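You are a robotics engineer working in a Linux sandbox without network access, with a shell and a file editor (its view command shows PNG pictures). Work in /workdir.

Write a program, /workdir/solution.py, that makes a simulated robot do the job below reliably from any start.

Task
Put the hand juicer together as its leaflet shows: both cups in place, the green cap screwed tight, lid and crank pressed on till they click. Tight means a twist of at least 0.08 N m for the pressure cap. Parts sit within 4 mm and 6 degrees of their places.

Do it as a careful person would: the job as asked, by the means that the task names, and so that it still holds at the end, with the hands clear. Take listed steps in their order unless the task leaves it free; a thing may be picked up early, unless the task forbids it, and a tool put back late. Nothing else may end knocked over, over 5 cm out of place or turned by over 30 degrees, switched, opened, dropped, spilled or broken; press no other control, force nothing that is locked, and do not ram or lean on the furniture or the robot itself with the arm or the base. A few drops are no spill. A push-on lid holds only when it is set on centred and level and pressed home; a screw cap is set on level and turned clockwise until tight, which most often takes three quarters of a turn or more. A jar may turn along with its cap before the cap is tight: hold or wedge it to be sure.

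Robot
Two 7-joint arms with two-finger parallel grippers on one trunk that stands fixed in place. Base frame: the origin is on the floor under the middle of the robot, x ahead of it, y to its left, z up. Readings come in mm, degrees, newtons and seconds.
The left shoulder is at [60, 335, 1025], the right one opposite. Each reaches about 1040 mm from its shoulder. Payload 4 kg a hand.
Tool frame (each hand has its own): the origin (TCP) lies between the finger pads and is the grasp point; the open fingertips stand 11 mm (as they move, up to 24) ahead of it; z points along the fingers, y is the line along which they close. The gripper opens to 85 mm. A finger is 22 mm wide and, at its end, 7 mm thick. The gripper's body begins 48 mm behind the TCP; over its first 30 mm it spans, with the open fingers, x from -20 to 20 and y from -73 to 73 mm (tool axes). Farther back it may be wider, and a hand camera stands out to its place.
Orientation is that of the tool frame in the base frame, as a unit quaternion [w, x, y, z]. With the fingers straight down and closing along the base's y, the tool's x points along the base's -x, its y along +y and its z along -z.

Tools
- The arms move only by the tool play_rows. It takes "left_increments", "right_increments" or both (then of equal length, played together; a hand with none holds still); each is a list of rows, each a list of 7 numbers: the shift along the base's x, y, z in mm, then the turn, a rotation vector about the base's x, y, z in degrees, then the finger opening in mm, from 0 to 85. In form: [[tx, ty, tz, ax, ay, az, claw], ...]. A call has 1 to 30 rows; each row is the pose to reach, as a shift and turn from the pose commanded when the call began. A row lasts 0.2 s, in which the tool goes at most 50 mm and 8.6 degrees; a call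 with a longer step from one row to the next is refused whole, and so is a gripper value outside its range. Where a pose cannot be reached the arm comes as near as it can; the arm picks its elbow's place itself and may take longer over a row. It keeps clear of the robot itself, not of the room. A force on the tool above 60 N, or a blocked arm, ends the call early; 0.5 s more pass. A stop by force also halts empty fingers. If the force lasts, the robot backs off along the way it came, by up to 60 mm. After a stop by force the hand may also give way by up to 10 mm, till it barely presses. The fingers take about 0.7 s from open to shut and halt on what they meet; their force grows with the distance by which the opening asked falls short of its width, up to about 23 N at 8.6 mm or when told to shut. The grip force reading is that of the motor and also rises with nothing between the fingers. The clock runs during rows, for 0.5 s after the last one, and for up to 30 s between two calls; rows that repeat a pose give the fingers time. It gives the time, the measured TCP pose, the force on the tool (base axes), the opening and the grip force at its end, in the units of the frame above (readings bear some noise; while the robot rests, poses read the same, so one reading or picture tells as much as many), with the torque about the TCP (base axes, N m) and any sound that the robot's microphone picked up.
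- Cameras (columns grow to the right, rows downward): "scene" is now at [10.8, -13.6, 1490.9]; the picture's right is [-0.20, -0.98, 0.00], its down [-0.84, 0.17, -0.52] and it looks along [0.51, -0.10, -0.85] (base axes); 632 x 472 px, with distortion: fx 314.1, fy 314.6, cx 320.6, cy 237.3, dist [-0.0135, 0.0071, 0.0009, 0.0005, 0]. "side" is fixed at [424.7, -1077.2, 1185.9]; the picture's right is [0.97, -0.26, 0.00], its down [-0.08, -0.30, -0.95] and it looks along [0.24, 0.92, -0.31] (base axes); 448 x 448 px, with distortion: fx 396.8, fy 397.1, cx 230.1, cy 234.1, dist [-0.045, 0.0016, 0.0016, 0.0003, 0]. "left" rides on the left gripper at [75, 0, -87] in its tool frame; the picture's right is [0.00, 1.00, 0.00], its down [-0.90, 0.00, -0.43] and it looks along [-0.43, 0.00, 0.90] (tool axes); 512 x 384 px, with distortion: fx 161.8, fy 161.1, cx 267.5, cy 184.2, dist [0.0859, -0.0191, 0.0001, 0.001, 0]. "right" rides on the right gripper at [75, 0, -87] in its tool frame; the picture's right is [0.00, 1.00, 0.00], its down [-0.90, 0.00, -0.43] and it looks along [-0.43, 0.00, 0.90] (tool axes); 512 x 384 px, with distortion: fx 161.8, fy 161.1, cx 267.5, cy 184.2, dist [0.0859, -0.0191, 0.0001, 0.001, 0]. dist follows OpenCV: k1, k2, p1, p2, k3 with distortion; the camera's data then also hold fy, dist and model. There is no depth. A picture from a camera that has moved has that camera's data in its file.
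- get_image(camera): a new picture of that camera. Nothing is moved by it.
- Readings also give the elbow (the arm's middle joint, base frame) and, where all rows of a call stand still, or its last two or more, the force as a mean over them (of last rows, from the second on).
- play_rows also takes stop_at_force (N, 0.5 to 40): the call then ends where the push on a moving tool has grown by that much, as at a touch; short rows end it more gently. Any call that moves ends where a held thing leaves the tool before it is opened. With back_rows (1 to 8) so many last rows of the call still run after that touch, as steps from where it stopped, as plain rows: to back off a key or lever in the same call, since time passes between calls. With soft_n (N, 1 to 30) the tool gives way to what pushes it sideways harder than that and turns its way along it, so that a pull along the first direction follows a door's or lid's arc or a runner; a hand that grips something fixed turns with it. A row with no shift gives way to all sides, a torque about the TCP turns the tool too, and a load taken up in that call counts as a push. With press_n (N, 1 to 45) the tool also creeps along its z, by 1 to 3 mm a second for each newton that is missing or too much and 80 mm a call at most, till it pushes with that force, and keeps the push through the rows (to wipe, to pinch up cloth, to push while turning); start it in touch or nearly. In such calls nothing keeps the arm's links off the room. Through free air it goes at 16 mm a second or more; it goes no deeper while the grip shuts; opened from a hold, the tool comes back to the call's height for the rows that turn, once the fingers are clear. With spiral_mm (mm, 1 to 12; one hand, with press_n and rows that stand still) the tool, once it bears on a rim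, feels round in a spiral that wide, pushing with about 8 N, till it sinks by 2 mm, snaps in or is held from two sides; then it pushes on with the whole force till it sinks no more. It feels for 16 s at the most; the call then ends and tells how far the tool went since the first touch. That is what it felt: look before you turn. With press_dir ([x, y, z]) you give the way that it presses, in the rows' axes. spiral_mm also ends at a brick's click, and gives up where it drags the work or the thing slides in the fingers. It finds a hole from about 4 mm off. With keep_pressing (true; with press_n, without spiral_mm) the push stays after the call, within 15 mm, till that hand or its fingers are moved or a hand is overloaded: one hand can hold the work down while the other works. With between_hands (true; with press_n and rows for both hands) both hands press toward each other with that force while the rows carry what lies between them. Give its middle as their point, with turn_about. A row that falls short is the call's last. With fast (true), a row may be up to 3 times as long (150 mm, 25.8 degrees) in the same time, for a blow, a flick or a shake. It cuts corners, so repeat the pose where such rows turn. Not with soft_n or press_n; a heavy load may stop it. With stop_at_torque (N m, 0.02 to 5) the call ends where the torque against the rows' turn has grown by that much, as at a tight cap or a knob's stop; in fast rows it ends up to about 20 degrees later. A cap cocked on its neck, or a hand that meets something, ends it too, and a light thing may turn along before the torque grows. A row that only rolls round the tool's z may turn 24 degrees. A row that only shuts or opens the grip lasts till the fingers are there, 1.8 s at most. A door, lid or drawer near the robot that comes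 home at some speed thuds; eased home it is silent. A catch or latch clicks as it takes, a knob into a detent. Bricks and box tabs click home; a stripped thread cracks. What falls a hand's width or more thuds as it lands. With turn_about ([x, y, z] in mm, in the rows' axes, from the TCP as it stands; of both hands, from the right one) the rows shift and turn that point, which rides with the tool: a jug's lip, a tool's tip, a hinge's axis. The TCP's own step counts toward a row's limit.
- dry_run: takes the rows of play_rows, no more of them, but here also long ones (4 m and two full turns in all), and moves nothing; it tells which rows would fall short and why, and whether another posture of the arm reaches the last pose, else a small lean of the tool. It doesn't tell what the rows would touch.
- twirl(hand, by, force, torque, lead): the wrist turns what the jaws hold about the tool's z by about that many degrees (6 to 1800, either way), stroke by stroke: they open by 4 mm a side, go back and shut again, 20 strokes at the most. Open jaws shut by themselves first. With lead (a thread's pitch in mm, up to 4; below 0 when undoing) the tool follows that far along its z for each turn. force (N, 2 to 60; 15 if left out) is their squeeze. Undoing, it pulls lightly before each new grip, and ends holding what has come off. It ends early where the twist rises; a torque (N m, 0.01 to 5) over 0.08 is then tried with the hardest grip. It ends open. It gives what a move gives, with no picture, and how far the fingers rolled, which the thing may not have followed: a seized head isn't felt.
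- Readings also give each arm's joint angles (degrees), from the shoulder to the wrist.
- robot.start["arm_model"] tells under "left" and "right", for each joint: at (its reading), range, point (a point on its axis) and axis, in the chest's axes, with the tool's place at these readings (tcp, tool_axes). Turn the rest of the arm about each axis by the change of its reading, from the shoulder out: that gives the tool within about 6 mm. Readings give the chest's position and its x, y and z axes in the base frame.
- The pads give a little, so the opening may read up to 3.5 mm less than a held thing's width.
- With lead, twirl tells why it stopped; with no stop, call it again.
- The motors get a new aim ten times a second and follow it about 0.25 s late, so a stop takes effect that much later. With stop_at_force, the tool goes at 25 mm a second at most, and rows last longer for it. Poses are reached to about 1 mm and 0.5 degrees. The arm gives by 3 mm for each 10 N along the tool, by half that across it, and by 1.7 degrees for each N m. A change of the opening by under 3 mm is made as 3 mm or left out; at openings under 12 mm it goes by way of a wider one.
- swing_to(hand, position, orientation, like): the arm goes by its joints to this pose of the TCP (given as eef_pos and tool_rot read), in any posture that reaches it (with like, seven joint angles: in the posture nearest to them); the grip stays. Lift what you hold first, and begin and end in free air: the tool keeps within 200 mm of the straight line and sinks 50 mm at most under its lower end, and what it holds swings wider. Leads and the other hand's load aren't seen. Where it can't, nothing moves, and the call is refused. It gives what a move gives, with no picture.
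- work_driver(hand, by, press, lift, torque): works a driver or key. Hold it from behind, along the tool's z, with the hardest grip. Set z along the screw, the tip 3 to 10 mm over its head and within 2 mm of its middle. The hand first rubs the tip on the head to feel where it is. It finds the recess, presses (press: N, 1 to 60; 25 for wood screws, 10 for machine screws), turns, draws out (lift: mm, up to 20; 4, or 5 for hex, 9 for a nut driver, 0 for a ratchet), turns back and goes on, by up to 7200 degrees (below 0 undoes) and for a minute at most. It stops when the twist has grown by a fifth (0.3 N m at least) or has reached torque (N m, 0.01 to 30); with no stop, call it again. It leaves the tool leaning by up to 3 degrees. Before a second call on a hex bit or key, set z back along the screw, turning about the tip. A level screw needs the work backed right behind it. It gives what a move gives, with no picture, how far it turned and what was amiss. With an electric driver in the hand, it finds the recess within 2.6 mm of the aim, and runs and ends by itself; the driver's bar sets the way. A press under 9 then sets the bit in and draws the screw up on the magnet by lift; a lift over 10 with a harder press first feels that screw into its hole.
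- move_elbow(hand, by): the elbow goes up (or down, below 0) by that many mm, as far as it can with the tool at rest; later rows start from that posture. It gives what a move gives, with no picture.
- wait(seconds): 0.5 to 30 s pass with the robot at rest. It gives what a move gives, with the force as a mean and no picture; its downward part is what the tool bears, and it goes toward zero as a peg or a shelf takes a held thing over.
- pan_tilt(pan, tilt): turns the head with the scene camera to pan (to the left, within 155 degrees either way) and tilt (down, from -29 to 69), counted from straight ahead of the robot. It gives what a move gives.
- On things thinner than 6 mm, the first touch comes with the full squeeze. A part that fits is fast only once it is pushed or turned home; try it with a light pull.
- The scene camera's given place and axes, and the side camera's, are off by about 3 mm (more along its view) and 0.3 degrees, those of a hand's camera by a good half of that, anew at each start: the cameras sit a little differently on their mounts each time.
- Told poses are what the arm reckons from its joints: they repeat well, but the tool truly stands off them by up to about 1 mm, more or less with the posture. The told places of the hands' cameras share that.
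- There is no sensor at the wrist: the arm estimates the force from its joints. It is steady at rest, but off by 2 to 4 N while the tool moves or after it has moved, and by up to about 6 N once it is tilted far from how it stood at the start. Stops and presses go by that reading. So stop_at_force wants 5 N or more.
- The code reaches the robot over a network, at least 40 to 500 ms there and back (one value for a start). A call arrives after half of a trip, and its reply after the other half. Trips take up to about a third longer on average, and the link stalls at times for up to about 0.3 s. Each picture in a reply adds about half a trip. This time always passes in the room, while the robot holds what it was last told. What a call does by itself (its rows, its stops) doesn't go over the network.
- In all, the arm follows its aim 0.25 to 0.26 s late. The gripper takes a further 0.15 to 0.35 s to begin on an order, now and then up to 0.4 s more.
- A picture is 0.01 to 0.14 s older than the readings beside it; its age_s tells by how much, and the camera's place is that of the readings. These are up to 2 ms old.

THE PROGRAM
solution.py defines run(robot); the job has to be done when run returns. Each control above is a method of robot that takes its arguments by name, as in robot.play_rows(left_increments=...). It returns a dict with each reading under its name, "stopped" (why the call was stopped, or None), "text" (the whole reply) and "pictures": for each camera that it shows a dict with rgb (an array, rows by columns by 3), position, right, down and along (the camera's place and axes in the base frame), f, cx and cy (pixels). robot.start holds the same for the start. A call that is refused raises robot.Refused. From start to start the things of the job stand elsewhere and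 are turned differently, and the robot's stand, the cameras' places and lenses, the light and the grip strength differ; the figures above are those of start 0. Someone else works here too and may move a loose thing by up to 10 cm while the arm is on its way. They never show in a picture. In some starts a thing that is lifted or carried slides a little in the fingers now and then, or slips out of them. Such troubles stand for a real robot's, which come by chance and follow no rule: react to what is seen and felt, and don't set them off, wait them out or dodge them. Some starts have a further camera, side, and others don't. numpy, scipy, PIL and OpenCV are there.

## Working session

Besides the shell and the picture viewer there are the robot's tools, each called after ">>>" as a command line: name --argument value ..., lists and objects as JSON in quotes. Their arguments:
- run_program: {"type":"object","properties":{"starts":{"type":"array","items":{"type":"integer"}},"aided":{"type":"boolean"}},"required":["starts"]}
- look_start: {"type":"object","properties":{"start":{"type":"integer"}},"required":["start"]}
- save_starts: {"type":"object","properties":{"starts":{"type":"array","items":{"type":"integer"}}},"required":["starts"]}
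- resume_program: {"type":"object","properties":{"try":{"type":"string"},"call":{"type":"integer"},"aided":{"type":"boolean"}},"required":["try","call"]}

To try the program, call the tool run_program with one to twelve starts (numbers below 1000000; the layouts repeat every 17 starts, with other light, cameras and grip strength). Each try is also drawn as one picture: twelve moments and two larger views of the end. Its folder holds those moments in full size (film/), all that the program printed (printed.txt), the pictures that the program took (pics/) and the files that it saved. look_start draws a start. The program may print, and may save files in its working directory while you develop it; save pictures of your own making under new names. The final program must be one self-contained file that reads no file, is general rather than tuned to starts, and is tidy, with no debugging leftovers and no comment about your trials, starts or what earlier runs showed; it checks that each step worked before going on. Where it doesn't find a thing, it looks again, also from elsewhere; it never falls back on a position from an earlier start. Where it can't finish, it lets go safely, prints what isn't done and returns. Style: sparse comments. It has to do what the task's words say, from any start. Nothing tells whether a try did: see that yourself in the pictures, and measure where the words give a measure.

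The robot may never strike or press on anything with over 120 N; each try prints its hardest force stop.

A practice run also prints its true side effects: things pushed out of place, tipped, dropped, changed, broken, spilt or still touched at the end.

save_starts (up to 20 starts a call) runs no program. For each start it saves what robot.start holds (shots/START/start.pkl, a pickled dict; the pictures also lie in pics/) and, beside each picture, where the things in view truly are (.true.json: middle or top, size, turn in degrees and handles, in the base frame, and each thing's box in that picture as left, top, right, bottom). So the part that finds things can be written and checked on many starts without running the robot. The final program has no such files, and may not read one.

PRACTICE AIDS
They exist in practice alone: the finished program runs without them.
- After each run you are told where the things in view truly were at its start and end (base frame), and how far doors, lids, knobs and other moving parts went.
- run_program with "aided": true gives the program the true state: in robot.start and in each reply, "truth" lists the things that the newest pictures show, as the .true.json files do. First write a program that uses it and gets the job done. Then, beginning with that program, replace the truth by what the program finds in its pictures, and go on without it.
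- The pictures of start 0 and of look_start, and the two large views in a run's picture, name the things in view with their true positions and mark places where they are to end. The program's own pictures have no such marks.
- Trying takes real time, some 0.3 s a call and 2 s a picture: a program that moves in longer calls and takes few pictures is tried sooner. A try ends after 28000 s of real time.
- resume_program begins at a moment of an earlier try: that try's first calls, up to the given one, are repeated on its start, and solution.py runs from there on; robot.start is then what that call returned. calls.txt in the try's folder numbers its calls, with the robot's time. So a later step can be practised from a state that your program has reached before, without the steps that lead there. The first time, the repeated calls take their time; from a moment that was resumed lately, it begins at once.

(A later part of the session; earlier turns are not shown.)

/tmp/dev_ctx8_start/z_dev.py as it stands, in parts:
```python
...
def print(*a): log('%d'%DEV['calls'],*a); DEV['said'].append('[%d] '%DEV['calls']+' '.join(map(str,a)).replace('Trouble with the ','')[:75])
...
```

```bash
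cd /workdir/dev; sed -n 1,330p g_job.py
```

```text
# ---------------------------------------------------------------- the job

# For each part, in the leaflet's order: what guides it, its pose on that, from how high it is led in,
# how far above its seat it is let go, and how far off it may end.
Seat = namedtuple("Seat", "base pose entry short slack")
SEATS = {
    "pulp cup": Seat("stand", shift(-CUP_X, 0, DECK), 6, -1, 2.2),
    "juice cup": Seat("stand", shift(CUP_X, 0, DECK), 6, -1, 2.2),
    "bowl": Seat("stand", shift(z=DRUM), 20, -1, 2.2),
    "cap": Seat("bowl", shift(STUD_X, 0, 29), 8, 0, 3.5),
    "seal": Seat("bowl", shift(z=5), 75, 33, 4.5),
    "strainer": Seat("bowl", shift(z=14), 66, -1, 3.5),
    "auger": Seat("bowl", shift(z=18), 62, -1, 3.5),
    "lid": Seat("auger", shift(z=51), 91, -1, 3.5),
    "pusher": Seat("lid", shift(0, CHUTE_Y, 26.3), 28, -1, 3.5),
    "crank": Seat("auger", shift(z=125), 17, -0.5, 3.5),
}
# For the parts that click: the height of the face to press, the opening to press with, the headings of the fingers.
PRESSES = {"lid": (26.3, 30, (75, 90, 105, 255, 270, 285)), "crank": (21, 0, range(0, 360, 30))}
SLANTS = (0, -8, 8, -16, 16, -24, 24)
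CAP_TURNED = shift(STUD_X, 0, 27)
# Where the cap is too far off for an upright hand, a leaning one makes shorter strokes.
STROKES = [(0, (45, 0, -45), 0)] + [(200 / (first - last) + abs(lean) / 4, (first, (first + last) / 2, last), lean)
                                    for first, last in ((45, -5), (5, -45), (45, 15), (-15, -45)) for lean in SLANTS[1:]]
# For the parts that can swing in their seats: the pivot, and the handle that swings them back with its pose, hold and azimuth.
Swing = namedtuple("Swing", "pivot handle pose hold azimuth")
SWINGS = {
    "bowl": Swing(vec(0, PIN_Y, 0), "cap", CAP_TURNED, 0, 33),
    "lid": Swing(vec(0, 0, 0), "lid", np.eye(4), 0, 90),
    "crank": Swing(vec(0, 0, 0), "crank", np.eye(4), 1, 90),
}
MISSES = [(0, 0)] * 2 + [apply(rz(a), (r, 0, 0))[:2] for r, first in ((1.3, 0), (2.4, 45)) for a in first + vec(90, 270, 0, 180)]


class Load:
    """A part in a hand; pose is its pose in the tool's frame."""

    def __init__(self, name, plan, pose):
        self.name, self.plan, self.arm, self.pose = name, plan, plan.arm, pose
        self.width, self.origin = plan.arm.read("opening"), plan.arm.pose @ pose

    @property
    def held(self):
        return self.arm.read("opening") > max(0.5 * self.width, self.width - 12)


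class Job:
    def __init__(self, robot):
        self.rig, self.world = Rig(robot), World()
        self.mounts = {camera: np.eye(4) for camera in HANDS + ("scene",)}
        self.offsets = {camera: [] for camera in HANDS}
        self.done, self.failed, self.load, self.lost_at = [], [], None, None
        self.strokes, self.detours = [], 0

    def planner(self, name=None):
        return Planner(self.rig, self.world, name)

    # Moving

    def glide(self, poses):
        """Moves both hands at once, high above everything."""
        if self.rig.play({arm: paced(arm.pose, arm.sweep(arm.pose, T)) + [T] for arm, T in poses.items()}):
            raise Trouble("the arms were stopped: " + self.rig.now["stopped"])

    def route(self, arm, T, opening):
        if self.load and self.load.arm is arm:
            return self.planner(self.load.name).route(arm, T, arm.read("opening"), self.load.pose)
        return self.planner().route(arm, T, opening)

    def travel(self, arm, T, opening=85.0):
        if not -15 < arm.swivel < 45:
            self.rig.call("move_elbow", hand=arm.side, by=200)
        up, across, down = self.route(arm, T, opening)
        if T is not arm.home and not self.rig.reaches(arm, up + across + down):
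            note("out of reach", arm.side, joints=arm.read("joint angles"), to=T[:3, 3], z=T[:3, 2])
            self.park(arm)
            up, across, down = self.route(arm, T, opening)
            if not self.rig.reaches(arm, up + across + down):
                raise Trouble("the %s arm cannot get there" % arm.side)
        if arm.grip != opening and not (self.load and self.load.arm is arm):
            self.check(arm, self.rig.go(arm, up))
            arm.grip, up = opening, []
        self.check(arm, self.rig.go(arm, up + across))
        if T is not arm.home and arm.read("elbow")[2] < LOWEST_ELBOW:
            self.rig.call("move_elbow", hand=arm.side, by=200)
            if arm.read("elbow")[2] < LOWEST_ELBOW:
                raise Trouble("the %s elbow hangs too low" % arm.side)
        if apart(arm.pose, T)[0] > 3:
            self.check(arm, self.rig.go(arm, down, 28))
        if np.any(vec(*apart(arm.pose, T)) > (8, 4)):
            raise Trouble("the %s arm did not get there" % arm.side)

    def check(self, arm, stopped=None):
        if self.load and self.load.arm is arm:
            self.world.poses[self.load.name] = arm.pose @ self.load.pose
            if not self.load.held:
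                raise Trouble("it slipped out of the fingers")
        if stopped:
            raise Trouble("the %s arm was stopped: %s" % (arm.side, stopped))

    def park(self, arm):
        if apart(arm.pose, arm.home)[0] > 20:
            try:
                self.travel(arm, arm.home)
            except Trouble:
                self.travel(arm.other, arm.other.home)
                self.travel(arm, arm.home)
        self.rig.untwist(arm)

    def ease(self, arm, T, step=5.0, enough=2.0):
        """Moves straight to T till it is held up by something; returns the way left."""
        left = np.inf
        while True:
            stopped = self.rig.go(arm, [T], step, 2.0, stop_at_force=7)
            self.check(arm)
            before, left = left, apart(arm.pose, T)[0]
            if not stopped or left < enough or left > before - 1.5:
                return left

    # Looking

    def picture(self, arm=None):
        camera = arm.side if arm else "scene"
        picture = self.rig.call("get_image", camera=camera)["pictures"][camera]
        if arm:
            # The told places of a hand and of its camera differ by a small steady amount.
            self.offsets[camera].append(picture["position"] - apply(arm.pose, LENS))
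            picture["position"] = picture["position"] - np.clip(np.median(self.offsets[camera], 0), -1.5, 1.5)
        strangers = [(a.pose, a.read("opening")) for a in self.rig.arms if a is not arm]
        view = View(picture, self.mounts[camera], arm and arm.pose, arm and arm.read("opening"), strangers)
        return view.balance(self.world.poses["board"]) if "board" in self.world.poses else view

    def overview(self):
        """Pictures of the whole board from the head and from both hands."""
        def eyes_at(x, y, side):
            T = pointing((0, 0, 0), 180, -12)
            return {arm: frame(vec(x, y + arm.sign * side, height) - apply(T, LENS)) @ T for arm in self.rig.arms}

        height = 1035 + 65 * ("strainer" in self.done)
        self.glide(eyes_at(480, 0, 470))
        for pan, tilt in ((0, 50), (-12, 58), (12, 58), (0, 42)):
            self.rig.call("pan_tilt", pan=pan, tilt=tilt)
            views = [self.picture()]
            if "stand" in self.world.poses or self.world.find_stand(views[0]):
                break
        else:
            raise Trouble("the stand is not to be seen")
        x, y = self.world.poses["stand"][:2, 3]
        for dx, side in ((-170, 370), (-170, 130), (-20, 130), (-20, 370), (130, 370), (130, 130)):
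            self.glide(eyes_at(x + dx, y, side))
            views += [self.picture(arm) for arm in self.rig.arms]
        self.glide({arm: arm.home for arm in self.rig.arms})
        for arm in self.rig.arms:
            self.park(arm)
        return views

    def survey(self):
        world, views = self.world, self.overview()
        world.find_surroundings(views)
        for name in LOOKS:
            score, T = world.search(name, views)
            if score > LIKELY:
                world.poses[name] = T
            note("surveyed", name, score=score)

    def peer(self, arms, *sight):
        """Takes one of the arms to a viewpoint; returns which, if any."""
        for arm, T in itertools.islice(self.planner().viewpoints(arms, *sight), 0, 12, 3):
            try:
                self.travel(arm, T)
                return arm
            except Trouble:
                note("no view", "", why=str(__import__("sys").exc_info()[1]))
                continue
        return None

    def views_of(self, target, size, count=2, slopes=(20, 40), shun=()):
        """Pictures of a place from different sides, if possible not from the points to shun."""
        arms, views = self.rig.arms, []
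        self.park(min(arms, key=lambda arm: arm.sign * target[1]))
        for _ in range(count):
            arm = self.peer(arms, target, size, 150 + size, slopes, [*shun, *(v.eye for v in views)])
            if arm:
                self.park(arm.other)
                views.append(self.picture(arm))
                arms = [arm]
        if not views:
            raise Trouble("no hand can look there")
        return views

    def look_widely(self, name, everywhere):
        world = self.world
        place = world.middle(name) if name in world.poses else self.lost_at
        if everywhere or place is None:
            for arm in self.rig.arms:
                self.park(arm)
            views = self.overview()
        else:
            views = self.views_of(place, 110, 4, (15, 35))
        spots = [] if place is None else place + np.mgrid[-80:81:40, -80:81:40, 0:1].reshape(3, -1).T
        score, T = world.search(name, views, sorted(spots, key=lambda p: norm(p - place)))
        note("wide", name, score=score, at=None if T is None else T[:3, 3])
        if score > LIKELY / 2:
            world.poses[name] = T

    def locate(self, name):
        """Finds the part exactly, looking ever more widely; returns the close pictures of it."""
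        world, views = self.world, []
        for stage in range(4):
            if stage or name not in world.poses:
                self.look_widely(name, stage > 1)
            for _ in range(2 * (name in world.poses)):
                aim = world.middle(name)
                views = self.views_of(aim, SHAPES[name].radius, shun=[v.eye for v in views])
                score, T = world.find_again(name, views)
                if score > LIKELY:
                    world.poses[name] = T
                note("located", name, score=score, by=norm(world.middle(name) - aim))
                if score > (LIKELY if stage else SURE) and norm(world.middle(name) - aim) < 30:
                    world.follow([n for n in LOOKS if n in world.poses and n != name and n not in self.done
                                  and norm(world.middle(n) - aim) < 250], views)
                    return self.see_cap_end(views) if name == "cap" else views
                if score < LIKELY:
                    break
        raise Lost("it is not to be found")

    def see_cap_end(self, views):
        """Only its hole tells the cap's ends apart, so the pictures have to show one of them."""
        while not self.world.orient_cap(views) and len(views) < 5:
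            middle, axis = self.world.middle("cap"), self.world.poses["cap"][:3, 2]
            flanks = [middle + UP + side * np.cross(axis, UP) for side in (-1, 1)]
            views = views + self.views_of(middle, 20, 1, (45, 60), flanks + [v.eye for v in views[2:]])
        return views

    def in_hand(self, views):
        """Measures how the part sits in the fingers, where it may have slid or swung."""
        load, tool = self.load, self.load.arm.pose
        shape, others, pivot = SHAPES[load.name], self.world.others(load.name), load.plan.grasp.point
        freedom = 2, 1, 2, 1.5, 3, 1.5 + 1.5 * shape.keyed

        def fitted(P):
            return fit(shape, P, views, freedom, others, (4, 3, 2, 1.5, 1.2), tool[:3, :3], pivot)

        slides = 0 * UP, -6 * UP, 5 * tool[:3, 0], -5 * tool[:3, 0]
        tries = [(norm(slide) + abs(swing), fitted(nudged(tool @ load.pose, np.r_[slide, tool[:3, 1] * swing], pivot)))
                 for slide in slides for swing in (0, -10, 10)]
        P = fitted(max(tries, key=lambda t: support(shape, t[1], views, others)[0] - 0.003 * t[0])[1])
        note("in hand", load.name, support=support(shape, P, views, others),
             moved=np.r_[apply(inv(tool) @ P, pivot) - apply(load.pose, pivot), turn_of((inv(tool) @ P @ inv(load.pose))[:3, :3])])
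        self.world.poses[load.name], load.pose = P, inv(tool) @ P

    def seat_of(self, name, like=None):
        """The part's pose when it is in place; a round part keeps the heading that it has in the pose like."""
        seat = self.world.poses[SEATS[name].base] @ SEATS[name].pose
        return seat if like is None or SHAPES[name].keyed else seat @ rz(heading((inv(seat) @ like)[:3, 0]))

    def swung(self, name, degrees):
        return nudged(self.seat_of(name), np.r_[0, 0, 0, 0, 0, degrees], SWINGS[name].pivot)

    def carry(self, name, T):
        """Gives a thing a new pose, and with it the parts that are in place on it."""
        poses = self.world.poses
        for rider in self.done:
            if SEATS[rider].base == name:
                self.carry(rider, T @ inv(poses[name]) @ poses[rider])
        poses[name] = T

    def keep_track(self, views):
        """Makes sure that the stand is still where it was."""
        world, stand = self.world, SHAPES["stand"]
        share, length = support(stand, world.poses["stand"], views, world.others("stand"))
        note("track", "stand", share=share, length=length)
        if length > 400 and share < 0.2:
            T = world.refitted("stand", views, 106, 12)
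            if support(stand, T, views, world.others("stand"))[0] > max(0.25, 1.8 * share):
                self.carry("stand", T)
                raise Trouble("the stand has moved")

    def anchored(self, name, views):
        base, _, entry, _, _ = SEATS[name]
        self.keep_track(views)
        return self.world.anchored(base, self.seat_of(name)[:3, 3] + UP * entry, views)

    def seated(self, name, views):
        """Measures how the part sits in its place; returns whether it does."""
        world, shape = self.world, SHAPES[name]
        if norm(world.poses[name][:3, 3] - self.seat_of(name)[:3, 3]) > 15:
            return False
        views = self.anchored(name, views)
        seat, others = self.seat_of(name), world.others(name)
        starts = [self.swung(name, a) for a in (0, -3, 3, -6, 6)] if name in SWINGS else [seat]
        fits = [fit(shape, P, views, (3, 3, 2, 2, 2, 3 * shape.keyed), others) for P in starts + [world.poses[name]]]
        share, T = max(((support(shape, P, views, others)[0], P) for P in fits), key=lambda t: t[0])
        off, pivot = inv(seat) @ T, SWINGS[name].pivot if name in SWINGS else 0 * UP
        yaw = heading(off[:3, 0]) * shape.keyed
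        good = (share > 0.15 and norm((apply(off, pivot) - pivot)[:2]) < SEATS[name].slack and abs(off[2, 3]) < 3.5
                and tilt_of(off) < 4.5 + 4.5 * (name == "crank") and abs(yaw) < 9)
        if good or name not in self.done:
            self.carry(name, seat @ shift(*off[:2, 3]) @ rz(yaw) if good else T)
        note("seated" if good else "NOT SEATED", name, share=share, off=off[:3, 3], tilt=tilt_of(off), yaw=yaw)
        return good

    # Handling

    def choose(self, name):
        """A plan that takes the part to its seat, or else one step nearer to a pose from which that can be done."""
        planner, (_, _, entry, short, _) = self.planner(name), SEATS[name]
        heights, turns = (short, short + 9, short + 18) if short > 0 else (0,), (0,) if SHAPES[name].keyed else range(0, 360, 15)
        goals = [self.seat_of(name) @ shift(z=z) @ rz(a) for z in heights for a in turns]
        prices = np.repeat(np.arange(len(heights)), len(turns))
        rise = entry - short + 14
        direct, other = planner.plan(goals, prices, rise, seating_price, self.failed), None
        if not direct or direct.cost > 9:
            other = planner.regrasp(self.failed, planner.seating_costs(goals, rise))
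        if other and (not direct or other.cost + 6 + 4 * self.detours < direct.cost):
            self.detours += 1
            return other, False
        if not direct:
            raise Trouble("there is no way to take it")
        return direct, True

    def pick(self, name, plan, views):
        arm, grasp, world, shape = plan.arm, plan.grasp, self.world, SHAPES[name]
        self.park(arm.other)
        self.failed.append((arm, world.poses[name] @ grasp.tool))
        self.travel(arm, backed(self.planner(name).at_part(world.poses[name], grasp), 45), plan.opening)
        view = self.picture(arm)
        P = fit(shape, world.poses[name], views + [view], (1.5, 1.5, 0.3, 0.3, 0.3, 1.5 * shape.keyed), world.others(name), (2, 1.5, 1.2))
```

```bash
cd /workdir/dev; sed -n 331,620p g_job.py; cat tsing.py; cat tplan.py; cat mk.sh; cat fin.py
```

```text
        score = world.score(name, P, [view])
        note("pregrasp", name, score=score)
        if score < SURE:
            better, elsewhere = world.find_again(name, [view])
            note("pregrasp again", name, score=better, by=apart(elsewhere, P)[0])
            here, there = (apply(Q, shape.middle) - view.eye for Q in (P, elsewhere))
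            if score < LIKELY / 2 or better > 1.3 * score and norm(np.cross(there, unit(here))) > 7:
                world.poses[name] = elsewhere if better > LIKELY else P
                raise Trouble("it is no longer where it was")
        world.poses[name], T = P, self.planner(name).at_part(P, grasp)
        self.check(arm, self.rig.go(arm, [backed(T, 40)]))
        if self.ease(arm, T) > 2:
            self.rig.go(arm, [backed(T, 45)], 12)
            raise Trouble("the hand met something on its way")
        width = self.rig.set_grip(arm, 0)
        note("gripped", name, width=width, expected=grasp.hold.width)
        if not -6 < width - grasp.hold.width < 6 or width < 2:
            self.rig.set_grip(arm, plan.opening)
            self.rig.go(arm, [backed(T, 45)], 12)
            raise Trouble("the fingers missed it")
        self.failed.pop()
        self.load = Load(name, plan, inv(T) @ P)
        self.check(arm, self.rig.go(arm, [arm.raised(T, T[2, 3] + 25)], 8))
        self.in_hand([self.picture(arm)])

    def bring(self, T):
        """Carries the held part to the tool pose T, first of all away from the table's edge."""
        load, arm = self.load, self.load.arm
        inland = self.planner(load.name).inland(arm, load.pose, T)
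        if apart(arm.pose, inland)[0] > 1:
            note("inland", load.name, by=inland[:3, 3] - arm.pose[:3, 3], brink=self.world.brink(apply(inland @ load.pose, SHAPES[load.name].middle)))
            self.check(arm, self.rig.go(arm, [inland]))
        self.travel(arm, T)

    def let_go(self):
        arm, self.load = self.load.arm, None
        self.rig.set_grip(arm, arm.read("opening") + 11)
        self.check(arm, self.rig.go(arm, [backed(arm.pose, 45)], 12))

    def set_down(self, goal):
        load, arm = self.load, self.load.arm
        self.failed.append((arm, goal @ load.plan.grasp.tool))
        self.bring(shift(z=25) @ goal @ inv(load.pose))
        self.failed.pop()
        self.in_hand([self.picture(arm)])
        T = goal @ inv(load.pose)
        T = shift(z=max(-0.5, 1 - self.planner(load.name).hand_over_floor(T, load.width))) @ T
        self.check(arm, self.rig.go(arm, [shift(z=12) @ T], 10))
        self.ease(arm, T, 2, 4)
        note("set down", load.name, left=apart(arm.pose, T)[0])
        self.world.upset.add(load.name)
        self.let_go()

    def lower(self, T):
        """Leads the held part down its guide to the tool pose T; returns the way left."""
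        arm, (_, _, entry, short, _) = self.load.arm, SEATS[self.load.name]
        if short > 0:
            short = (self.load.plan.goal - self.seat_of(self.load.name))[2, 3]
        self.check(arm, self.rig.go(arm, [shift(z=entry + 4) @ T], 5))
        left = self.ease(arm, shift(z=max(entry - 12, short)) @ T, 1.2, 3)
        if entry - 12 > short and left < 3:
            return self.ease(arm, shift(z=short) @ T, 3, 3)
        return arm.pose[2, 3] - T[2, 3] - short

    def insert(self):
        """Seats the held part while the other hand watches; returns pictures of the result."""
        load, arm, name = self.load, self.load.arm, self.load.name
        entry = SEATS[name].entry

        def aim():
            return self.seat_of(name, load.plan.goal) @ inv(load.pose)

        self.bring(shift(z=entry + 14) @ aim())
        below = np.vstack([apply(shift(z=-d) @ arm.pose, hand_cloud()) for d in (entry / 2, entry + 14)])
        watchers = (self.peer([arm.other], self.world.poses[name][:3, 3], 45, distance, (55, 70), [apply(arm.pose, LENS)], below)
                    for distance in (230, 310))
        eyes = [arm, *itertools.islice(filter(None, watchers), 1)]
        for miss in MISSES:
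            self.in_hand(self.anchored(name, [self.picture(eye) for eye in eyes]))
            note("base", SEATS[name].base, eyes=len(eyes))
            T = shift(*miss) @ aim()
            left = self.lower(T)
            note("lowered", name, left=left, force=arm.read("ft_force"))
            if left < 4.5:
                self.let_go()
                self.world.poses[name] = self.seat_of(name)
                views = [self.picture(eye) for eye in eyes]
                self.park(arm.other)
                return views
            peek(self, eyes[-1])
            self.check(arm, self.rig.go(arm, [shift(z=entry + 14) @ T], 8))
        raise Trouble("it does not go in")

    def recover(self):
        """After a trouble: sets down what is still held, or notes where it fell."""
        load, world = self.load, self.world
        if load and load.held:
            tilts = sorted(LOOKS[load.name].tilts, key=lambda t: abs(abs(t) - tilt_of(world.poses[load.name])))[:2]
            places = (self.planner(load.name).place_for(load, tilt, self.failed) for tilt in tilts)
            self.park(load.arm.other)
            self.set_down(next((P for P in places if P is not None), load.origin))
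        elif load:
            self.load, self.lost_at = None, world.rested(load.name, world.poses.pop(load.name))[:3, 3] + 20 * UP
            world.upset.add(load.name)

    # Fastening

    def hand_round(self, name, P, hold, ways):
        """Brings open fingers round a part at P in the best of these ways: a price, azimuths to turn through and a lean.

        Returns the arm and its poses at those azimuths.
        """
        choices = [(price, [P @ grasp_by(name, hold, a + flip, lean, 0).tool for a in azimuths])
                   for price, azimuths, lean in ways for flip in (0, 180)]
        opening = HOLDS[name][hold].width + 15
        arm, poses = self.planner(name).handiest(choices, opening, 45)
        self.park(arm.other)
        self.travel(arm, backed(poses[0], 45), opening)
        if self.ease(arm, poses[0]) > 2:
            raise Trouble("the hand met something on its way")
        return arm, poses

    def screw(self):
        """Turns the cap clockwise, stroke by stroke, till it keeps resisting with well over the twist asked."""
        P = self.world.poses["bowl"] @ CAP_TURNED
        arm, poses = self.hand_round("cap", P, 0, STROKES)
        stroke = apart(poses[0], poses[-1])[1]
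        while sum(self.strokes[-5:]) < 4 and len(self.strokes) * stroke < 2500:
            self.check(arm, self.rig.go(arm, poses[:1]))
            if not 24 < self.rig.set_grip(arm, 0) < 35:
                self.rig.set_grip(arm, 44)
                raise Trouble("the fingers missed it")
            stopped = self.rig.twist(arm, stroke, P[:3, 3], stop_at_torque=0.25)
            at_once = bool(stopped) and apart(arm.pose, poses[0])[1] < 0.45 * stroke
            if stopped:
                self.rig.twist(arm, 8, P[:3, 3])
            held = arm.read("moment")[2]
            self.rig.set_grip(arm, 44)
            self.strokes.append(at_once or held - arm.read("moment")[2] > 0.12)
            note("stroke", "cap", n=len(self.strokes), rolled=apart(arm.pose, poses[0])[1], held=held, twist=held - arm.read("moment")[2])
        self.check(arm, self.rig.go(arm, [backed(arm.pose, 45)], 12))
        if sum(self.strokes[-5:]) < 4:
            print("The cap was not felt to get tight.")

    def inspect(self, name):
        return self.seated(name, self.views_of(self.world.middle(name), SHAPES[name].radius * 0.8, 2, (30, 45)))

    def true_up(self, name):
        """Fingers that close on a part's handle where that belongs swing the part back, should it have turned."""
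        _, handle, pose, hold, azimuth = SWINGS[name]
        aim = 0.0
        for attempt in range(4):
            off = inv(self.seat_of(name)) @ self.world.poses[name]
            yaw, aside = heading(off[:3, 0]), norm(off[:2, 3]) * (name == "bowl")
            note("true?", name, yaw=yaw, aside=aside)
            if max(abs(yaw) / 2.2, aside / 1.8) < (1, 1, 1.3, 2)[attempt]:
                return True
            aim -= 0.7 * yaw * (attempt > 0)
            arm, _ = self.hand_round(handle, self.swung(name, aim) @ pose, hold, [(abs(lean) / 8, (azimuth,), lean) for lean in SLANTS])
            opening = arm.grip
            self.rig.set_grip(arm, 0)
            self.rig.set_grip(arm, opening)
            self.check(arm, self.rig.go(arm, [backed(arm.pose, 45)], 12))
            if not self.inspect(name):
                break
        return False

    def centre(self, name):
        return self.inspect(name) and self.true_up(name)

    def press(self, name):
        """Presses the part home with the fingertips, right on its axis, till it clicks."""
        top, opening, headings = PRESSES[name]
        P = self.world.poses[name]
        tools = [(abs(lean) / 8, touching(apply(P, (0, 0, top)), frame(R=P[:3, :3]) @ rz(a) @ DOWN @ ry(lean), opening))
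                 for a in headings for lean in SLANTS]
        rise = 70 if opening else 30
        arm, (T,) = self.planner().handiest([(price, [shift(z=6) @ T]) for price, T in tools], opening, rise)
        self.park(arm.other)
        self.travel(arm, shift(z=rise) @ T, opening)
        self.ease(arm, T)
        left = self.ease(arm, shift(z=-10) @ T, 1.5, 7)
        for force in (22, 30, 40):
            if left < 9 and (force == 22 or not self.rig.clicks):
                self.rig.play({arm: [arm.pose] * 6}, press_n=force, press_dir=[0, 0, -1])
                note("pressed", name, left=left, force=arm.read("ft_force"), at=arm.pose[:3, 3] - T[:3, 3] + 6 * UP, lean=angle(T[:3, 2], -UP))
        self.rig.go(arm, [shift(z=10) @ arm.pose, shift(z=rise) @ T], 10)
        if not self.rig.clicks:
            raise Trouble("it does not click")

    # The steps

    def put_in_place(self, name):
        """One try at it; returns whether the part is in place."""
        views = self.locate(name)
        if self.seated(name, views):
            return True
        plan, final = self.choose(name)
        note("plan", name, arm=plan.arm.side, kind=plan.grasp.kind, cost=plan.cost, final=final, opening=plan.opening, goal=plan.goal[:3, 3])
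        self.pick(name, plan, views)
        if not final:
            self.set_down(plan.goal)
        return final and self.seated(name, self.insert())

    def install(self, name):
        caught = self.strokes or name in PRESSES and self.rig.clicks
        if not caught and not self.put_in_place(name):
            return False
        if name == "cap":
            self.screw()
        if name in PRESSES:
            if not caught and not self.true_up(name):
                return False
            self.press(name)
        self.done.append(name)
        return True

    def set_aside(self, name):
        views = self.locate(name)
        plan = self.planner(name).regrasp(self.failed)
        if plan:
            note("plan", name, arm=plan.arm.side, kind=plan.grasp.kind, cost=plan.cost, final=False, opening=plan.opening, goal=plan.goal[:3, 3])
            self.pick(name, plan, views)
            self.set_down(plan.goal)
        return True

    def persist(self, step, name, tries):
        self.rig.clicks, self.strokes, self.detours = 0, [], 0
        while tries > 0:
            try:
                self.recover()
                if step(name):
                    return True
                tries -= 1
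            except Trouble as trouble:
                print("Trouble with the %s: %s." % (name, trouble))
                tries -= trouble.tries
        return False

    def make_room(self):
        """Sets aside early any part that will be hard to get at once those before it are in place."""
        seats = {}
        for name, seat in SEATS.items():
            if name in self.world.poses:
                future = copy.copy(self.world)
                future.poses = {**self.world.poses, **seats}
                now, later = (Planner(self.rig, world, name).taking_cost(world.poses[name], grasps(name)) for world in (self.world, future))
                if later > max(6, now + 3):
                    self.persist(self.set_aside, name, 4)
            seats[name] = {**self.world.poses, **seats}[seat.base] @ seat.pose

    def assemble(self):
        self.make_room()
        for name in SEATS:
            if name not in self.done:
                checkpoint(self, name)
                if not self.persist(self.install, name, 12):
                    raise Trouble("the %s could not be put in place" % name)
                if name in ("cap", "crank") and not self.persist(self.centre, "bowl", 3):
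                    print("The bowl may be off its middle.")

    def finish(self):
        try:
            self.recover()
            for arm in sorted(self.rig.arms, key=lambda arm: -arm.pose[2, 3]):
                self.park(arm)
        except Trouble as trouble:
            print("Could not clear the hands: %s." % trouble)


def run(robot):
    job = Job(robot)
    try:
        job.survey()
        job.assemble()
    except Exception as trouble:
        print("Stopped: %s. Not done: %s." % (trouble, ", ".join(name for name in SEATS if name not in job.done)))
    job.finish()
from tplan import *
import tplan
_p=Rig.play
def play2(self,paths,**o):
    for arm,path in paths.items():
        P=np.array([arm.pose]+path); b=np.min([angle(arm.forearm(P[:,:3,3],P[:,:3,2],s)[0],P[:,:3,2]) for s in (0,20,40)],0)
        bb=abs(arm.flexion(P[:,:3,3],P[:,:3,2])[1])
        if b.min()<22 and b.min()<min(b[0],b[-1])-4 or bb.max()>135:
            S['out'].append('@%s%s b%.0f(%.0f,%.0f) bb%.0f(%.0f,%.0f)'%(arm.side[0],'L' if arm.grip==0 else '',b.min(),b[0],b[-1],bb.max(),bb[0],bb[-1]))
    return _p(self,paths,**o)
Rig.play=play2
if __name__=='__main__':
    from multiprocessing import Pool
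    for r in Pool(2).imap(one,[int(a) for a in sys.argv[1:]] or range(17)):
        w=r.split(', ')
        import re
        print(r.split(':')[0],re.findall(r'@[^@]*?bb\d+\(\d+,\d+\)|STOP.*|no view.{12}|NOWATCH|Trouble[^,]*|near\d+|LONGROW',r),r.split('|')[-1],flush=True)
from rl import *
import types
class R:
    start=pickle.load(open('/workdir/shots/0/start.pkl','rb'))
def setpose(rig,arm,T):
    q=Rotation.from_matrix(T[:3,:3]).as_quat(); n=rig.now=dict(rig.now)
    n[arm.side+'_eef_pos']=T[:3,3]; n[arm.side+'_tool_rot']=[q[3],*q[:3]]; J=list(n[arm.side+'_joint angles']); J[6]=arm.sign*arm.posture(T)[2]; n[arm.side+'_joint angles']=J
S=dict(rows=0,out=[],job=None,width=0,turn=0)
def play(self,paths,**o):
    self.now=dict(self.now,stopped=None)
    for arm,path in paths.items():
        S['rows']+=len(path)+3
        for A,B in zip([arm.pose]+path,path):
            d,a=apart(A,B)
            if d>50 or a>8.6 and d>.01: S['out'].append('LONGROW %.0f %.1f'%(d,a))
        m=min(arm.distance(T) for T in path)
        if m<165: S['out'].append('near%.0f %s %s'%(m,arm.side,[f.name for f in __import__('traceback').extract_stack()[-5:-1]]))
        setpose(self,arm,path[-1]); self.now[arm.side+'_opening']=arm.grip or S['width']
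        self.now[arm.side+'_moment']=[0,0,.5*(arm.grip==0)]
    if 'press_n' in o: self.clicks+=1
Rig.play=play; Rig.reaches=lambda *a:True; Rig.untwist=lambda *a:None; Arm.swivel=20
Job.picture=lambda self,arm=None: types.SimpleNamespace(eye=apply(arm.pose,LENS))
World.find_again=lambda self,n,v:(.6,self.poses[n]); World.follow=lambda *a:None; World.anchored=lambda s,n,p,v:v; World.score=lambda *a:.6
G['fit']=lambda shape,T,*a,**k:T; G['support']=lambda *a,**k:(.6,200)
World.orient_cap=lambda s,v:True; Job.in_hand=lambda self,v:None
def note(what,name,**k):
    if what=='plan':
        S['out'].append('%s:%s%s%s %.1f'%(name[:3],k['arm'][0],k['kind'][:2],'' if k['final'] else '>%s'%np.round(k['goal'][:2]),k['cost'])); S['width']=HOLDS[name][k['kind'][0]].width
    elif what=='inland': S['out'].append('in%s %.2f'%(k['by'][:2].round().astype(int),k['brink']))
    elif what=='pressed': S['out'].append('press%.0f'%k['lean'])
    elif what in('no view','NOT SEATED'): S['out'].append(what+k.get('why','')[8:20])
    elif what=='base' and k['eyes']<2: S['out'].append('NOWATCH')
G['note']=note; G['peek']=G['checkpoint']=lambda *a,**k:None; G['print']=lambda s:S['out'].append(s)
def mkjob(i):
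    job=Job(R); P,M,T=pickle.load(open(f'world{i}.pkl','rb')); P['ring']=P['board']@shift(*RING); job.world.poses=P; job.world.table=T
    for a in job.rig.arms: setpose(job.rig,a,a.home)
    return job
def one(i):
    S.update(rows=0,out=[]); job=mkjob(i); t=time.time()
    try: job.assemble()
    except Trouble as e: S['out'].append('STOP %s'%e)
    job.finish()
    return '%d: %s | %.0fs sim, %.0fs cpu'%(i,', '.join(S['out']),S['rows']*.2,time.time()-t)
if __name__=='__main__':
    from multiprocessing import Pool
    for r in Pool(2).imap(one,[int(a) for a in sys.argv[1:]] or range(17)): print(r[:900],flush=True)
#!/bin/bash
# mk.sh [experiment file]: dev build of solution.py
cd /workdir/dev; cat a_geom.py b_hand.py b_parts.py c_vision.py d_arm.py e_find.py f_plan.py g_job.py z_dev.py $1 > ../solution.py; python3 -c "import ast;ast.parse(open('/workdir/solution.py').read())"
"""Builds the final solution.py: the modules without the development hooks."""
import ast,sys
src=''.join(open(f'/workdir/dev/{m}.py').read() for m in 'a_geom b_hand b_parts c_vision d_arm e_find f_plan g_job'.split())
drop=set()
for n in ast.walk(ast.parse(src)):
    if isinstance(n,ast.Expr) and isinstance(n.value,ast.Call) and getattr(n.value.func,'id','') in('note','peek','checkpoint'):
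        drop|=set(range(n.lineno,n.end_lineno+1))
out=''.join(l for i,l in enumerate(src.splitlines(True),1) if i not in drop)
tree=ast.parse(out)
for f in ast.walk(tree):
    if isinstance(f,ast.FunctionDef):
        st={n.id for n in ast.walk(f) if isinstance(n,ast.Name) and isinstance(n.ctx,ast.Store)}|{h.name for h in ast.walk(f) if isinstance(h,ast.ExceptHandler) and h.name}|{a.arg for a in f.args.args}
        ld={n.id for n in ast.walk(f) if isinstance(n,ast.Name) and isinstance(n.ctx,ast.Load)}
        if st-ld-{'_','self'}: print('unused in',f.name,st-ld-{'_','self'})
used={n.id for n in ast.walk(tree) if isinstance(n,ast.Name) and isinstance(n.ctx,ast.Load)}|{n.attr for n in ast.walk(tree) if isinstance(n,ast.Attribute) and isinstance(n.ctx,ast.Load)}
defs={n.name for n in ast.walk(tree) if isinstance(n,(ast.FunctionDef,ast.ClassDef))}|{n.id for s in tree.body if isinstance(s,ast.Assign) for n in ast.walk(s) if isinstance(n,ast.Name) and isinstance(n.ctx,ast.Store)}|{n.attr for n in ast.walk(tree) if isinstance(n,ast.Attribute) and isinstance(n.ctx,ast.Store)}
print('never used:',defs-used-{'run','__init__'}); print(len(out.splitlines()),'lines, longest',max(map(len,out.splitlines())))
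open(sys.argv[1] if sys.argv[1:] else '/workdir/solution.py','w').write(out)
```

```bash
cd /workdir/dev; time timeout 560 python3 tsing.py
```

```text
0 []  526s sim, 32s cpu
1 []  537s sim, 42s cpu
2 []  527s sim, 30s cpu
3 []  575s sim, 43s cpu
4 ['@r b21(26,73) bb127(127,16)']  555s sim, 30s cpu
5 []  524s sim, 27s cpu
6 ['@r b21(26,73) bb127(127,16)']  496s sim, 25s cpu
7 []  533s sim, 28s cpu
8 []  544s sim, 34s cpu
9 []  478s sim, 17s cpu
10 []  564s sim, 31s cpu
11 []  540s sim, 30s cpu
12 ['@r b20(73,32) bb94(16,94)', '@r b20(32,73) bb94(94,16)', '@r b15(31,42) bb91(17,91)']  543s sim, 35s cpu
13 []  519s sim, 21s cpu
14 []  607s sim, 41s cpu
15 []  537s sim, 30s cpu
16 ['@r b20(73,25) bb81(16,81)', '@r b20(25,73) bb81(81,16)']  525s sim, 20s cpu
real	4m28.123s
user	8m28.833s
sys	0m0.575s
```

```bash
cd /workdir/dev; cat z_dev.py; cat x11.py; grep -n "joint angles\|joints" ../runs/041_start199/notes.txt | head; python3 - <<'E'
import pickle
s=pickle.load(open('/workdir/shots/0/start.pkl','rb'))
print(s['arm_model']['left']['range'],s['arm_model']['right']['range'])
E
tail -20 ../runs/041_start199/printed.txt; tail -8 ../runs/041_start199/calls.txt | cut -c1-300
```

```text
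# ---------------------------------------------------------------- DEV ONLY
import pickle, time as _time
TN={'bowl':'juicer bowl','lid':'juicer lid','seal':'seal ring','cap':'pressure cap','stand':'juicer stand','board':'juicer board','leaflet':'juicer leaflet'}
DEV=dict(calls=0,truth={},job=None,log=[],trace=[],said=[])
_print=print
def log(*a): _print(*a,file=open('notes.txt','a'))
def print(*a): log('%d'%DEV['calls'],*a); DEV['said'].append('[%d] '%DEV['calls']+' '.join(map(str,a)).replace('Trouble with the ','')[:75])
_call=Rig.call
def _dev_call(self,name,**o):
    r=_call(self,name,**o); DEV['calls']+=1
    tr=r.pop('truth',None); tr=tr['things'] if isinstance(tr,dict) else tr
    for t in tr or (): DEV['truth'][t['name']]=dict(t,call=DEV['calls'])
    if name=='get_image':
        c=o['camera']; j=DEV['job']
        DEV['log'].append(dict(call=DEV['calls'],camera=c,pic=r['pictures'][c],hands={a.side:(a.pose,a.read('opening')) for a in self.arms},truth=dict(DEV['truth']),poses=dict(j.world.poses),mounts=copy.deepcopy(j.mounts)))
    if r['stopped'] and 'as much as was asked' not in r['stopped'] and 'torque grew' not in r['stopped']: log('   [%d] stopped: %s'%(DEV['calls'],str(r['stopped'])[:110]))
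    for line in r['text'].split('\n'):
        if any(w in line.lower() for w in ('sound','heard','short','click')): log('   [%d] %s'%(DEV['calls'],line[:200]))
    if name in('swing_to','move_elbow'): log('   [%d] %s %s'%(DEV['calls'],name,o['hand']))
    if name!='get_image': DEV['trace'].append((DEV['calls'],r['time'],name,{k:v for k,v in o.items() if 'incr' not in k},r['stopped'],{a.side:(a.pose,a.read('opening'),a.read('ft_force'),a.read('joint angles')) for a in self.arms}))
    return r
Rig.call=_dev_call
def _reaches(self,arm,poses):
    rows=self.rows(arm,arm.pose,poses[::-(len(poses)//30+1)][::-1]); DEV['calls']+=1
    try: t=self.robot.dry_run(**{arm.side+'_increments':rows})['text']
    except self.robot.Refused as e: log('   dry refused',e); return True
    if 'fall short' in t: log('   [%d] of %d: %s'%(DEV['calls'],len(rows),t[:230]))
    return 'fall short' not in t
Rig.reaches=_reaches
_init=Job.__init__
def _dev_init(self,robot): _init(self,robot); DEV['job']=self
Job.__init__=_dev_init
def _fmt(v):
    if isinstance(v,(float,np.floating)): return '%.2f'%v
    if isinstance(v,(np.ndarray,list,tuple)): return '['+' '.join('%.1f'%x if isinstance(x,(float,np.floating)) and abs(x)>=1 else _fmt(x) for x in v)+']'
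    return str(v)
def _err(name):
    t=DEV['truth'].get(TN.get(name,name)); P=DEV['job'].world.poses.get(name)
    if t is None or P is None: return ''
    h=SHAPES[name].hull; e=apply(P,(h.min(0)+h.max(0))/2)-t['centre']
    return 'err[%.1f %.1f %.1f] tilt %.0f:%s'%(*e,tilt_of(P),t.get('tilt'))+(' yaw %.1f'%wrap(heading(P[:3,0])-t['yaw']) if SHAPES[name].keyed and tilt_of(P)<20 else '')+(' (old)' if t['call']<DEV['calls']-1 else '')
def note(what,name,**k):
    log('%d %.0fs %s %s: %s %s'%(DEV['calls'],DEV['job'].rig.now['time'],what,name,' '.join('%s=%s'%(a,_fmt(b)) for a,b in k.items()),_err(name)))
def peek(job,arm):
    if arm: job.picture(arm)
def checkpoint(job,tag,**k):
    pickle.dump(dict(calls=DEV['calls'],poses=job.world.poses,mounts=job.mounts,done=job.done,table=job.world.table,fallen=job.world.upset,grips=[a.grip for a in job.rig.arms],shoulders=[a.shoulder for a in job.rig.arms],**k),open('ck_%s.pkl'%tag.replace(' ','_'),'wb'))
def restore(robot,path):
    c=pickle.load(open(path,'rb'))
    if 'arm_model' not in robot.start: robot.start['arm_model']=pickle.load(open('/workdir/shots/0/start.pkl','rb'))['arm_model']
    job=Job(robot); job.world.poses=c['poses']; job.mounts=c['mounts']; job.done=c['done']; job.world.table=c['table']; job.world.upset=c.get('fallen',set()); DEV['calls']=c['calls']
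    for a,g,s in zip(job.rig.arms,c['grips'],c['shoulders']): a.grip,a.shoulder=g,s
    return job,c
_run=run
def run(robot):
    try: (globals().get('experiment') or _run)(robot)
    except Exception:
        import traceback; log(traceback.format_exc()); _print(traceback.format_exc()[-500:])
    finally:
        for l in DEV['log']: l['pic']=dict(l['pic'],rgb=cv2.imencode('.png',l['pic']['rgb'])[1])
        pickle.dump(DEV['log'],open('log.pkl','wb')); pickle.dump(DEV['trace'],open('trace.pkl','wb'))
        _print('done %d; '%len(DEV['job'].done)+' '.join(DEV['said'][:6]))
def from_truth(job,name):
    t=DEV['truth'][TN.get(name,name)]; h=SHAPES[name].hull; m=(h.min(0)+h.max(0))/2; R=rz(t['yaw'])
    job.world.poses[name]=frame(vec(*t['centre'][:2],t['foot_top_z'][0])-apply(R,m*vec(1,1,0)))@R
def tshow(*names):
    log('   ',DEV['calls'],' | '.join('%s %s y%d t%d z%s'%(n,_fmt(t['centre'][:2]),t['yaw'],t['tilt'],t['foot_top_z'][0]) for n in names for t in [DEV['truth'][TN.get(n,n)]]))

def experiment(robot):
    job=Job(robot); job.survey()
    job.persist(job.install,"pulp cup",4)
    for k in range(4):
        try:
            if job.install("juice cup"): break
        except Trouble as t:
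            print(k,t)
            if 'slipped' in str(t):
                for i in range(5):
                    job.picture(); tshow('juice cup')
                return
    job.finish()
98:278 492s out of reach left: joints=[-10.1 42.4 -34.2 101.4 5.7 50.7 -74.3] to=[504.1 132.1 822.6] z=[-0.10 -0.10 -0.99] 
182:502 858s out of reach right: joints=[-30.9 48.9 -38.7 105.7 176.5 1.0 174.2] to=[732.4 -316.7 811.4] z=[0.24 0.42 -0.88] 
189:508 864s out of reach right: joints=[-31.2 35.0 -32.7 105.1 176.5 -19.7 174.2] to=[732.4 -316.7 811.4] z=[0.24 0.42 -0.88] 
194:513 880s out of reach right: joints=[5.6 55.7 32.9 21.8 152.0 -105.5 -173.4] to=[732.4 -316.7 811.4] z=[0.24 0.42 -0.88] 
200:518 889s out of reach right: joints=[6.9 55.8 38.3 22.5 148.1 -105.7 -172.8] to=[732.4 -316.7 811.4] z=[0.24 0.42 -0.88] 
206:523 897s out of reach right: joints=[6.7 55.7 38.4 22.9 147.6 -105.6 -172.2] to=[732.4 -316.7 811.4] z=[0.24 0.42 -0.88] 
212:528 906s out of reach right: joints=[7.0 55.7 38.7 22.9 147.7 -105.5 -172.5] to=[732.4 -316.7 811.4] z=[0.24 0.42 -0.88] 
218:533 915s out of reach right: joints=[9.4 56.1 39.3 22.1 146.7 -106.0 -175.1] to=[732.4 -316.7 811.4] z=[0.24 0.42 -0.88] 
224:538 924s out of reach right: joints=[8.8 56.4 49.0 23.8 139.0 -106.4 -170.3] to=[732.4 -316.7 811.4] z=[0.24 0.42 -0.88] 
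230:543 933s out of reach right: joints=[8.0 57.0 48.0 21.8 139.3 -107.5 -170.8] to=[732.4 -316.7 811.4] z=[0.24 0.42 -0.88] 
[[-175.0, 175.0], [-126.0, 126.0], [-175.0, 175.0], [2.0, 145.0], [-175.0, 175.0], [-117.0, 117.0], [-175.0, 175.0]] [[-175.0, 175.0], [-126.0, 126.0], [-175.0, 175.0], [2.0, 145.0], [-175.0, 175.0], [-117.0, 117.0], [-175.0, 175.0]]
done 9; [501] crank: the right arm did not get there. [507] crank: the right arm did not get there. [510] crank: the robot refused a move: it found no way there; nothing moved. [515] crank: the robot refused a move: it found no way there; nothing moved. [520] crank: the robot refused a move: it found no way there; nothing moved. [525] crank: the robot refused a move: it found no way there; nothing moved.
553 951.7 s dry_run
554 952.7 s move_elbow
555 955.3 s play_rows
556 958.5 s play_rows
557 959.9 s move_elbow
558 960.2 s dry_run
559 961.2 s move_elbow
560 963.9 s play_rows
```

```bash
cd /workdir/dev; cat tr.py; python3 tr.py 041_start199 494 525 right | cut -c1-220; sed -n 175,200p ../runs/041_start199/notes.txt | cut -c1-250
```

```text
from rl import *
np.set_printoptions(precision=0,suppress=True,linewidth=200)
import sys
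def show(run,a,b,sides=HANDS):
    for c,t,n,o,st,h in pickle.load(open(f'/workdir/runs/{run}/trace.pkl','rb')):
        if a<=c<=b: print(c,'%.0f'%t,n,o if n!='swing_to' else '',str(st)[:40],*['%s %s z%s o%.0f F%s J%s'%(s[0],h[s][0][:3,3],h[s][0][:3,2]*100,h[s][1],np.array(h[s][2]),np.array(h[s][3])) for s in sides])
if __name__=='__main__': show(sys.argv[1],int(sys.argv[2]),int(sys.argv[3]),sys.argv[4:] or HANDS)
494 846 play_rows {} None r [ 450. -105.  770.] z[ 65. -22. -72.] o22 F[-1. -4.  4.] J[ 38.  52. -27. 125.  99.  63.  25.]
495 848 play_rows {} None r [ 452. -104.  794.] z[ 65. -22. -72.] o22 F[ 0. -4. -0.] J[ 37.  48. -28. 124.  96.  62.  30.]
497 850 play_rows {} None r [ 631. -255.  794.] z[ 65. -23. -72.] o22 F[ 0. -3.  2.] J[ 10.  48. -17. 116. 118.  42.  44.]
499 856 play_rows {} None r [ 678. -265.  845.] z[ 58.  36. -73.] o22 F[-1. -1.  1.] J[-31.  49. -39. 106. 176.   2. 174.]
500 857 play_rows {} None r [ 679. -265.  846.] z[ 58.  36. -73.] o22 F[-1. -2.  1.] J[-31.  49. -39. 106. 176.   1. 174.]
501 858 play_rows {} None r [ 679. -264.  846.] z[ 57.  36. -74.] o22 F[-2. -3.  1.] J[-31.  49. -39. 106. 176.   1. 174.]
503 859 play_rows {} None r [ 679. -263.  847.] z[ 57.  36. -74.] o22 F[-1. -3.  1.] J[-30.  48. -38. 106. 176.   1. 174.]
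504 861 play_rows {} None r [ 639. -297.  878.] z[ 48.  31. -82.] o22 F[ 0. -2. -0.] J[-32.  40. -35. 106. 176. -13. 174.]
505 862 play_rows {} None r [ 639. -297.  878.] z[ 48.  31. -82.] o22 F[ 0. -2. -0.] J[-32.  40. -36. 106. 176. -13. 174.]
506 863 play_rows {} None r [ 638. -298.  880.] z[ 48.  31. -82.] o22 F[ 0. -1.  1.] J[-31.  39. -35. 106. 176. -14. 174.]
507 864 play_rows {} None r [ 619. -312.  894.] z[ 43.  27. -86.] o22 F[ 0. -1.  1.] J[-31.  35. -33. 105. 176. -20. 174.]
509 872 play_rows {} None r [ 496. -428.  989.] z[ 13.   9. -99.] o22 F[-1. -1. -1.] J[ 14.  20.  42.  98. 156. -64. -34.]
510 875 play_rows {} None r [ 441. -480. 1031.] z[  -0.    1. -100.] o22 F[ 0. -1. -0.] J[  27.   26.   74.   93.  154.  -80. -130.]
511 878 play_rows {} None r [ 710. -330. 1030.] z[  -0.    1. -100.] o22 F[-2. -1.  1.] J[   9.   58.   59.   22.  129. -109. -169.]
512 880 move_elbow {'hand': 'right', 'by': 200} None r [ 710. -330. 1030.] z[  -0.    1. -100.] o22 F[-1. -1.  1.] J[   6.   56.   33.   22.  152. -106. -173.]
514 882 move_elbow {'hand': 'right', 'by': 200} None r [ 710. -330. 1030.] z[  -0.    1. -100.] o22 F[-1. -1.  1.] J[   6.   56.   33.   22.  152. -106. -173.]
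515 884 play_rows {} None r [ 440. -480. 1030.] z[   0.   -0. -100.] o22 F[ 1. -0. -0.] J[  19.   20.   56.   94.  163.  -75. -141.]
516 887 play_rows {} None r [ 710. -330. 1030.] z[  -0.   -1. -100.] o22 F[-1. -1.  1.] J[   8.   57.   48.   22.  140. -107. -171.]
517 889 move_elbow {'hand': 'right', 'by': 200} None r [ 710. -330. 1031.] z[  -0.   -1. -100.] o22 F[-1. -1. -0.] J[   7.   56.   38.   22.  148. -106. -173.]
519 890 move_elbow {'hand': 'right', 'by': 200} None r [ 710. -330. 1030.] z[  -0.   -1. -100.] o22 F[-1. -1. -0.] J[   7.   56.   38.   22.  148. -106. -173.]
520 893 play_rows {} None r [ 440. -480. 1030.] z[  -0.    0. -100.] o22 F[-1. -2. -0.] J[  18.   20.   56.   93.  163.  -76. -140.]
521 896 play_rows {} None r [ 710. -330. 1030.] z[  -0.    1. -100.] o22 F[-2. -2.  0.] J[   8.   56.   48.   23.  139. -107. -170.]
522 897 move_elbow {'hand': 'right', 'by': 200} None r [ 710. -330. 1030.] z[  -0.    0. -100.] o22 F[-2. -2.  1.] J[   7.   56.   38.   23.  148. -106. -172.]
524 899 move_elbow {'hand': 'right', 'by': 200} None r [ 710. -330. 1030.] z[  -0.    0. -100.] o22 F[-2. -2.  1.] J[   7.   56.   38.   23.  148. -106. -172.]
525 902 play_rows {} None r [ 440. -479. 1029.] z[  -1.    0. -100.] o22 F[ 1. -2.  0.] J[  19.   20.   56.   93.  163.  -76. -140.]
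496 848s in hand crank: support=[0.62 156.8] moved=[-0.80 -0.64 0.65 -0.62 0.81 -1.1] err[0.0 -0.0 0.4] tilt 105:103
496 848s inland crank: by=[180.0 -150.0 0.00] brink=0.05 err[0.4 -0.5 0.3] tilt 104:103
   [499] right hand out of reach, approached as far as the arm can: row 23 (row 23: joint 5, 7 at its end (1 is at the shoulder); short by 1.0 mm and 8.0 degrees)
   [500] right hand out of reach, approached as far as the arm can: row 1 (row 1: joint 5, 7 at its end (1 is at the shoulder); short by 7.0 mm and 8.0 degrees)
   [501] right hand out of reach, approached as far as the arm can: row 1 (row 1: joint 5, 7 at its end (1 is at the shoulder); short by 5.0 mm and 8.0 degrees)
501 Trouble with the crank: the right arm did not get there.
   [502] of 18: right hand would fall short: row 3, 4, 5, 6, 7, 8, 9 (row 3: joint 5, 7 at its end (1 is at the shoulder); short by 6.0 mm and 17.0 degrees; another posture of the arm reaches the last pose)
502 858s out of reach right: joints=[-30.9 48.9 -38.7 105.7 176.5 1.0 174.2] to=[732.4 -316.7 811.4] z=[0.24 0.42 -0.88] 
   [503] right hand out of reach, approached as far as the arm can: row 1 (row 1: joint 5, 7 at its end (1 is at the shoulder); short by 5.0 mm and 7.0 degrees)
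   [504] right hand out of reach, approached as far as the arm can: row 3 (row 3: joint 5, 7 at its end (1 is at the shoulder); short by 19.0 mm and 2.0 degrees)
   [506] right hand out of reach, approached as far as the arm can: row 1 (row 1: joint 5, 7 at its end (1 is at the shoulder); short by 20.0 mm and 7.0 degrees)
   [507] right hand out of reach, approached as far as the arm can: row 2 (row 2: joint 5, 7 at its end (1 is at the shoulder); short by 29.0 mm and 4.0 degrees)
507 Trouble with the crank: the right arm did not get there.
   [508] of 20: right hand would fall short: row 9, 10, 11, 12, 13, 14, 15, 16 (row 9: joint 5, 7 at its end (1 is at the shoulder); short by 4.0 mm and 165.0 degrees; another posture of the arm reaches the last pose)
508 864s out of reach right: joints=[-31.2 35.0 -32.7 105.1 176.5 -19.7 174.2] to=[732.4 -316.7 811.4] z=[0.24 0.42 -0.88] 
510 Trouble with the crank: the robot refused a move: it found no way there; nothing moved.
510 875s inland crank: by=[270.0 150.0 0.00] brink=0.05 err[-0.1 0.7 -0.1] tilt 61:60
   [512] move_elbow right
   [513] of 13: right hand would fall short: row 6, 7, 8, 9, 10, 11, 12, 13 (row 6: joint 7 at its end (1 is at the shoulder); short by 12.0 mm and 5.0 degrees; another posture of the arm reaches the last pose)
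513 880s out of reach right: joints=[5.6 55.7 32.9 21.8 152.0 -105.5 -173.4] to=[732.4 -316.7 811.4] z=[0.24 0.42 -0.88] 
   [514] move_elbow right
515 Trouble with the crank: the robot refused a move: it found no way there; nothing moved.
515 884s inland crank: by=[270.0 150.0 0.00] brink=0.05 err[-0.1 0.9 0.2] tilt 61:60
   [517] move_elbow right
   [518] of 13: right hand would fall short: row 6, 7, 8, 9, 10, 11, 12, 13 (row 6: joint 7 at its end (1 is at the shoulder); short by 12.0 mm and 5.0 degrees; another posture of the arm reaches the last pose)
518 889s out of reach right: joints=[6.9 55.8 38.3 22.5 148.1 -105.7 -172.8] to=[732.4 -316.7 811.4] z=[0.24 0.42 -0.88] 
```

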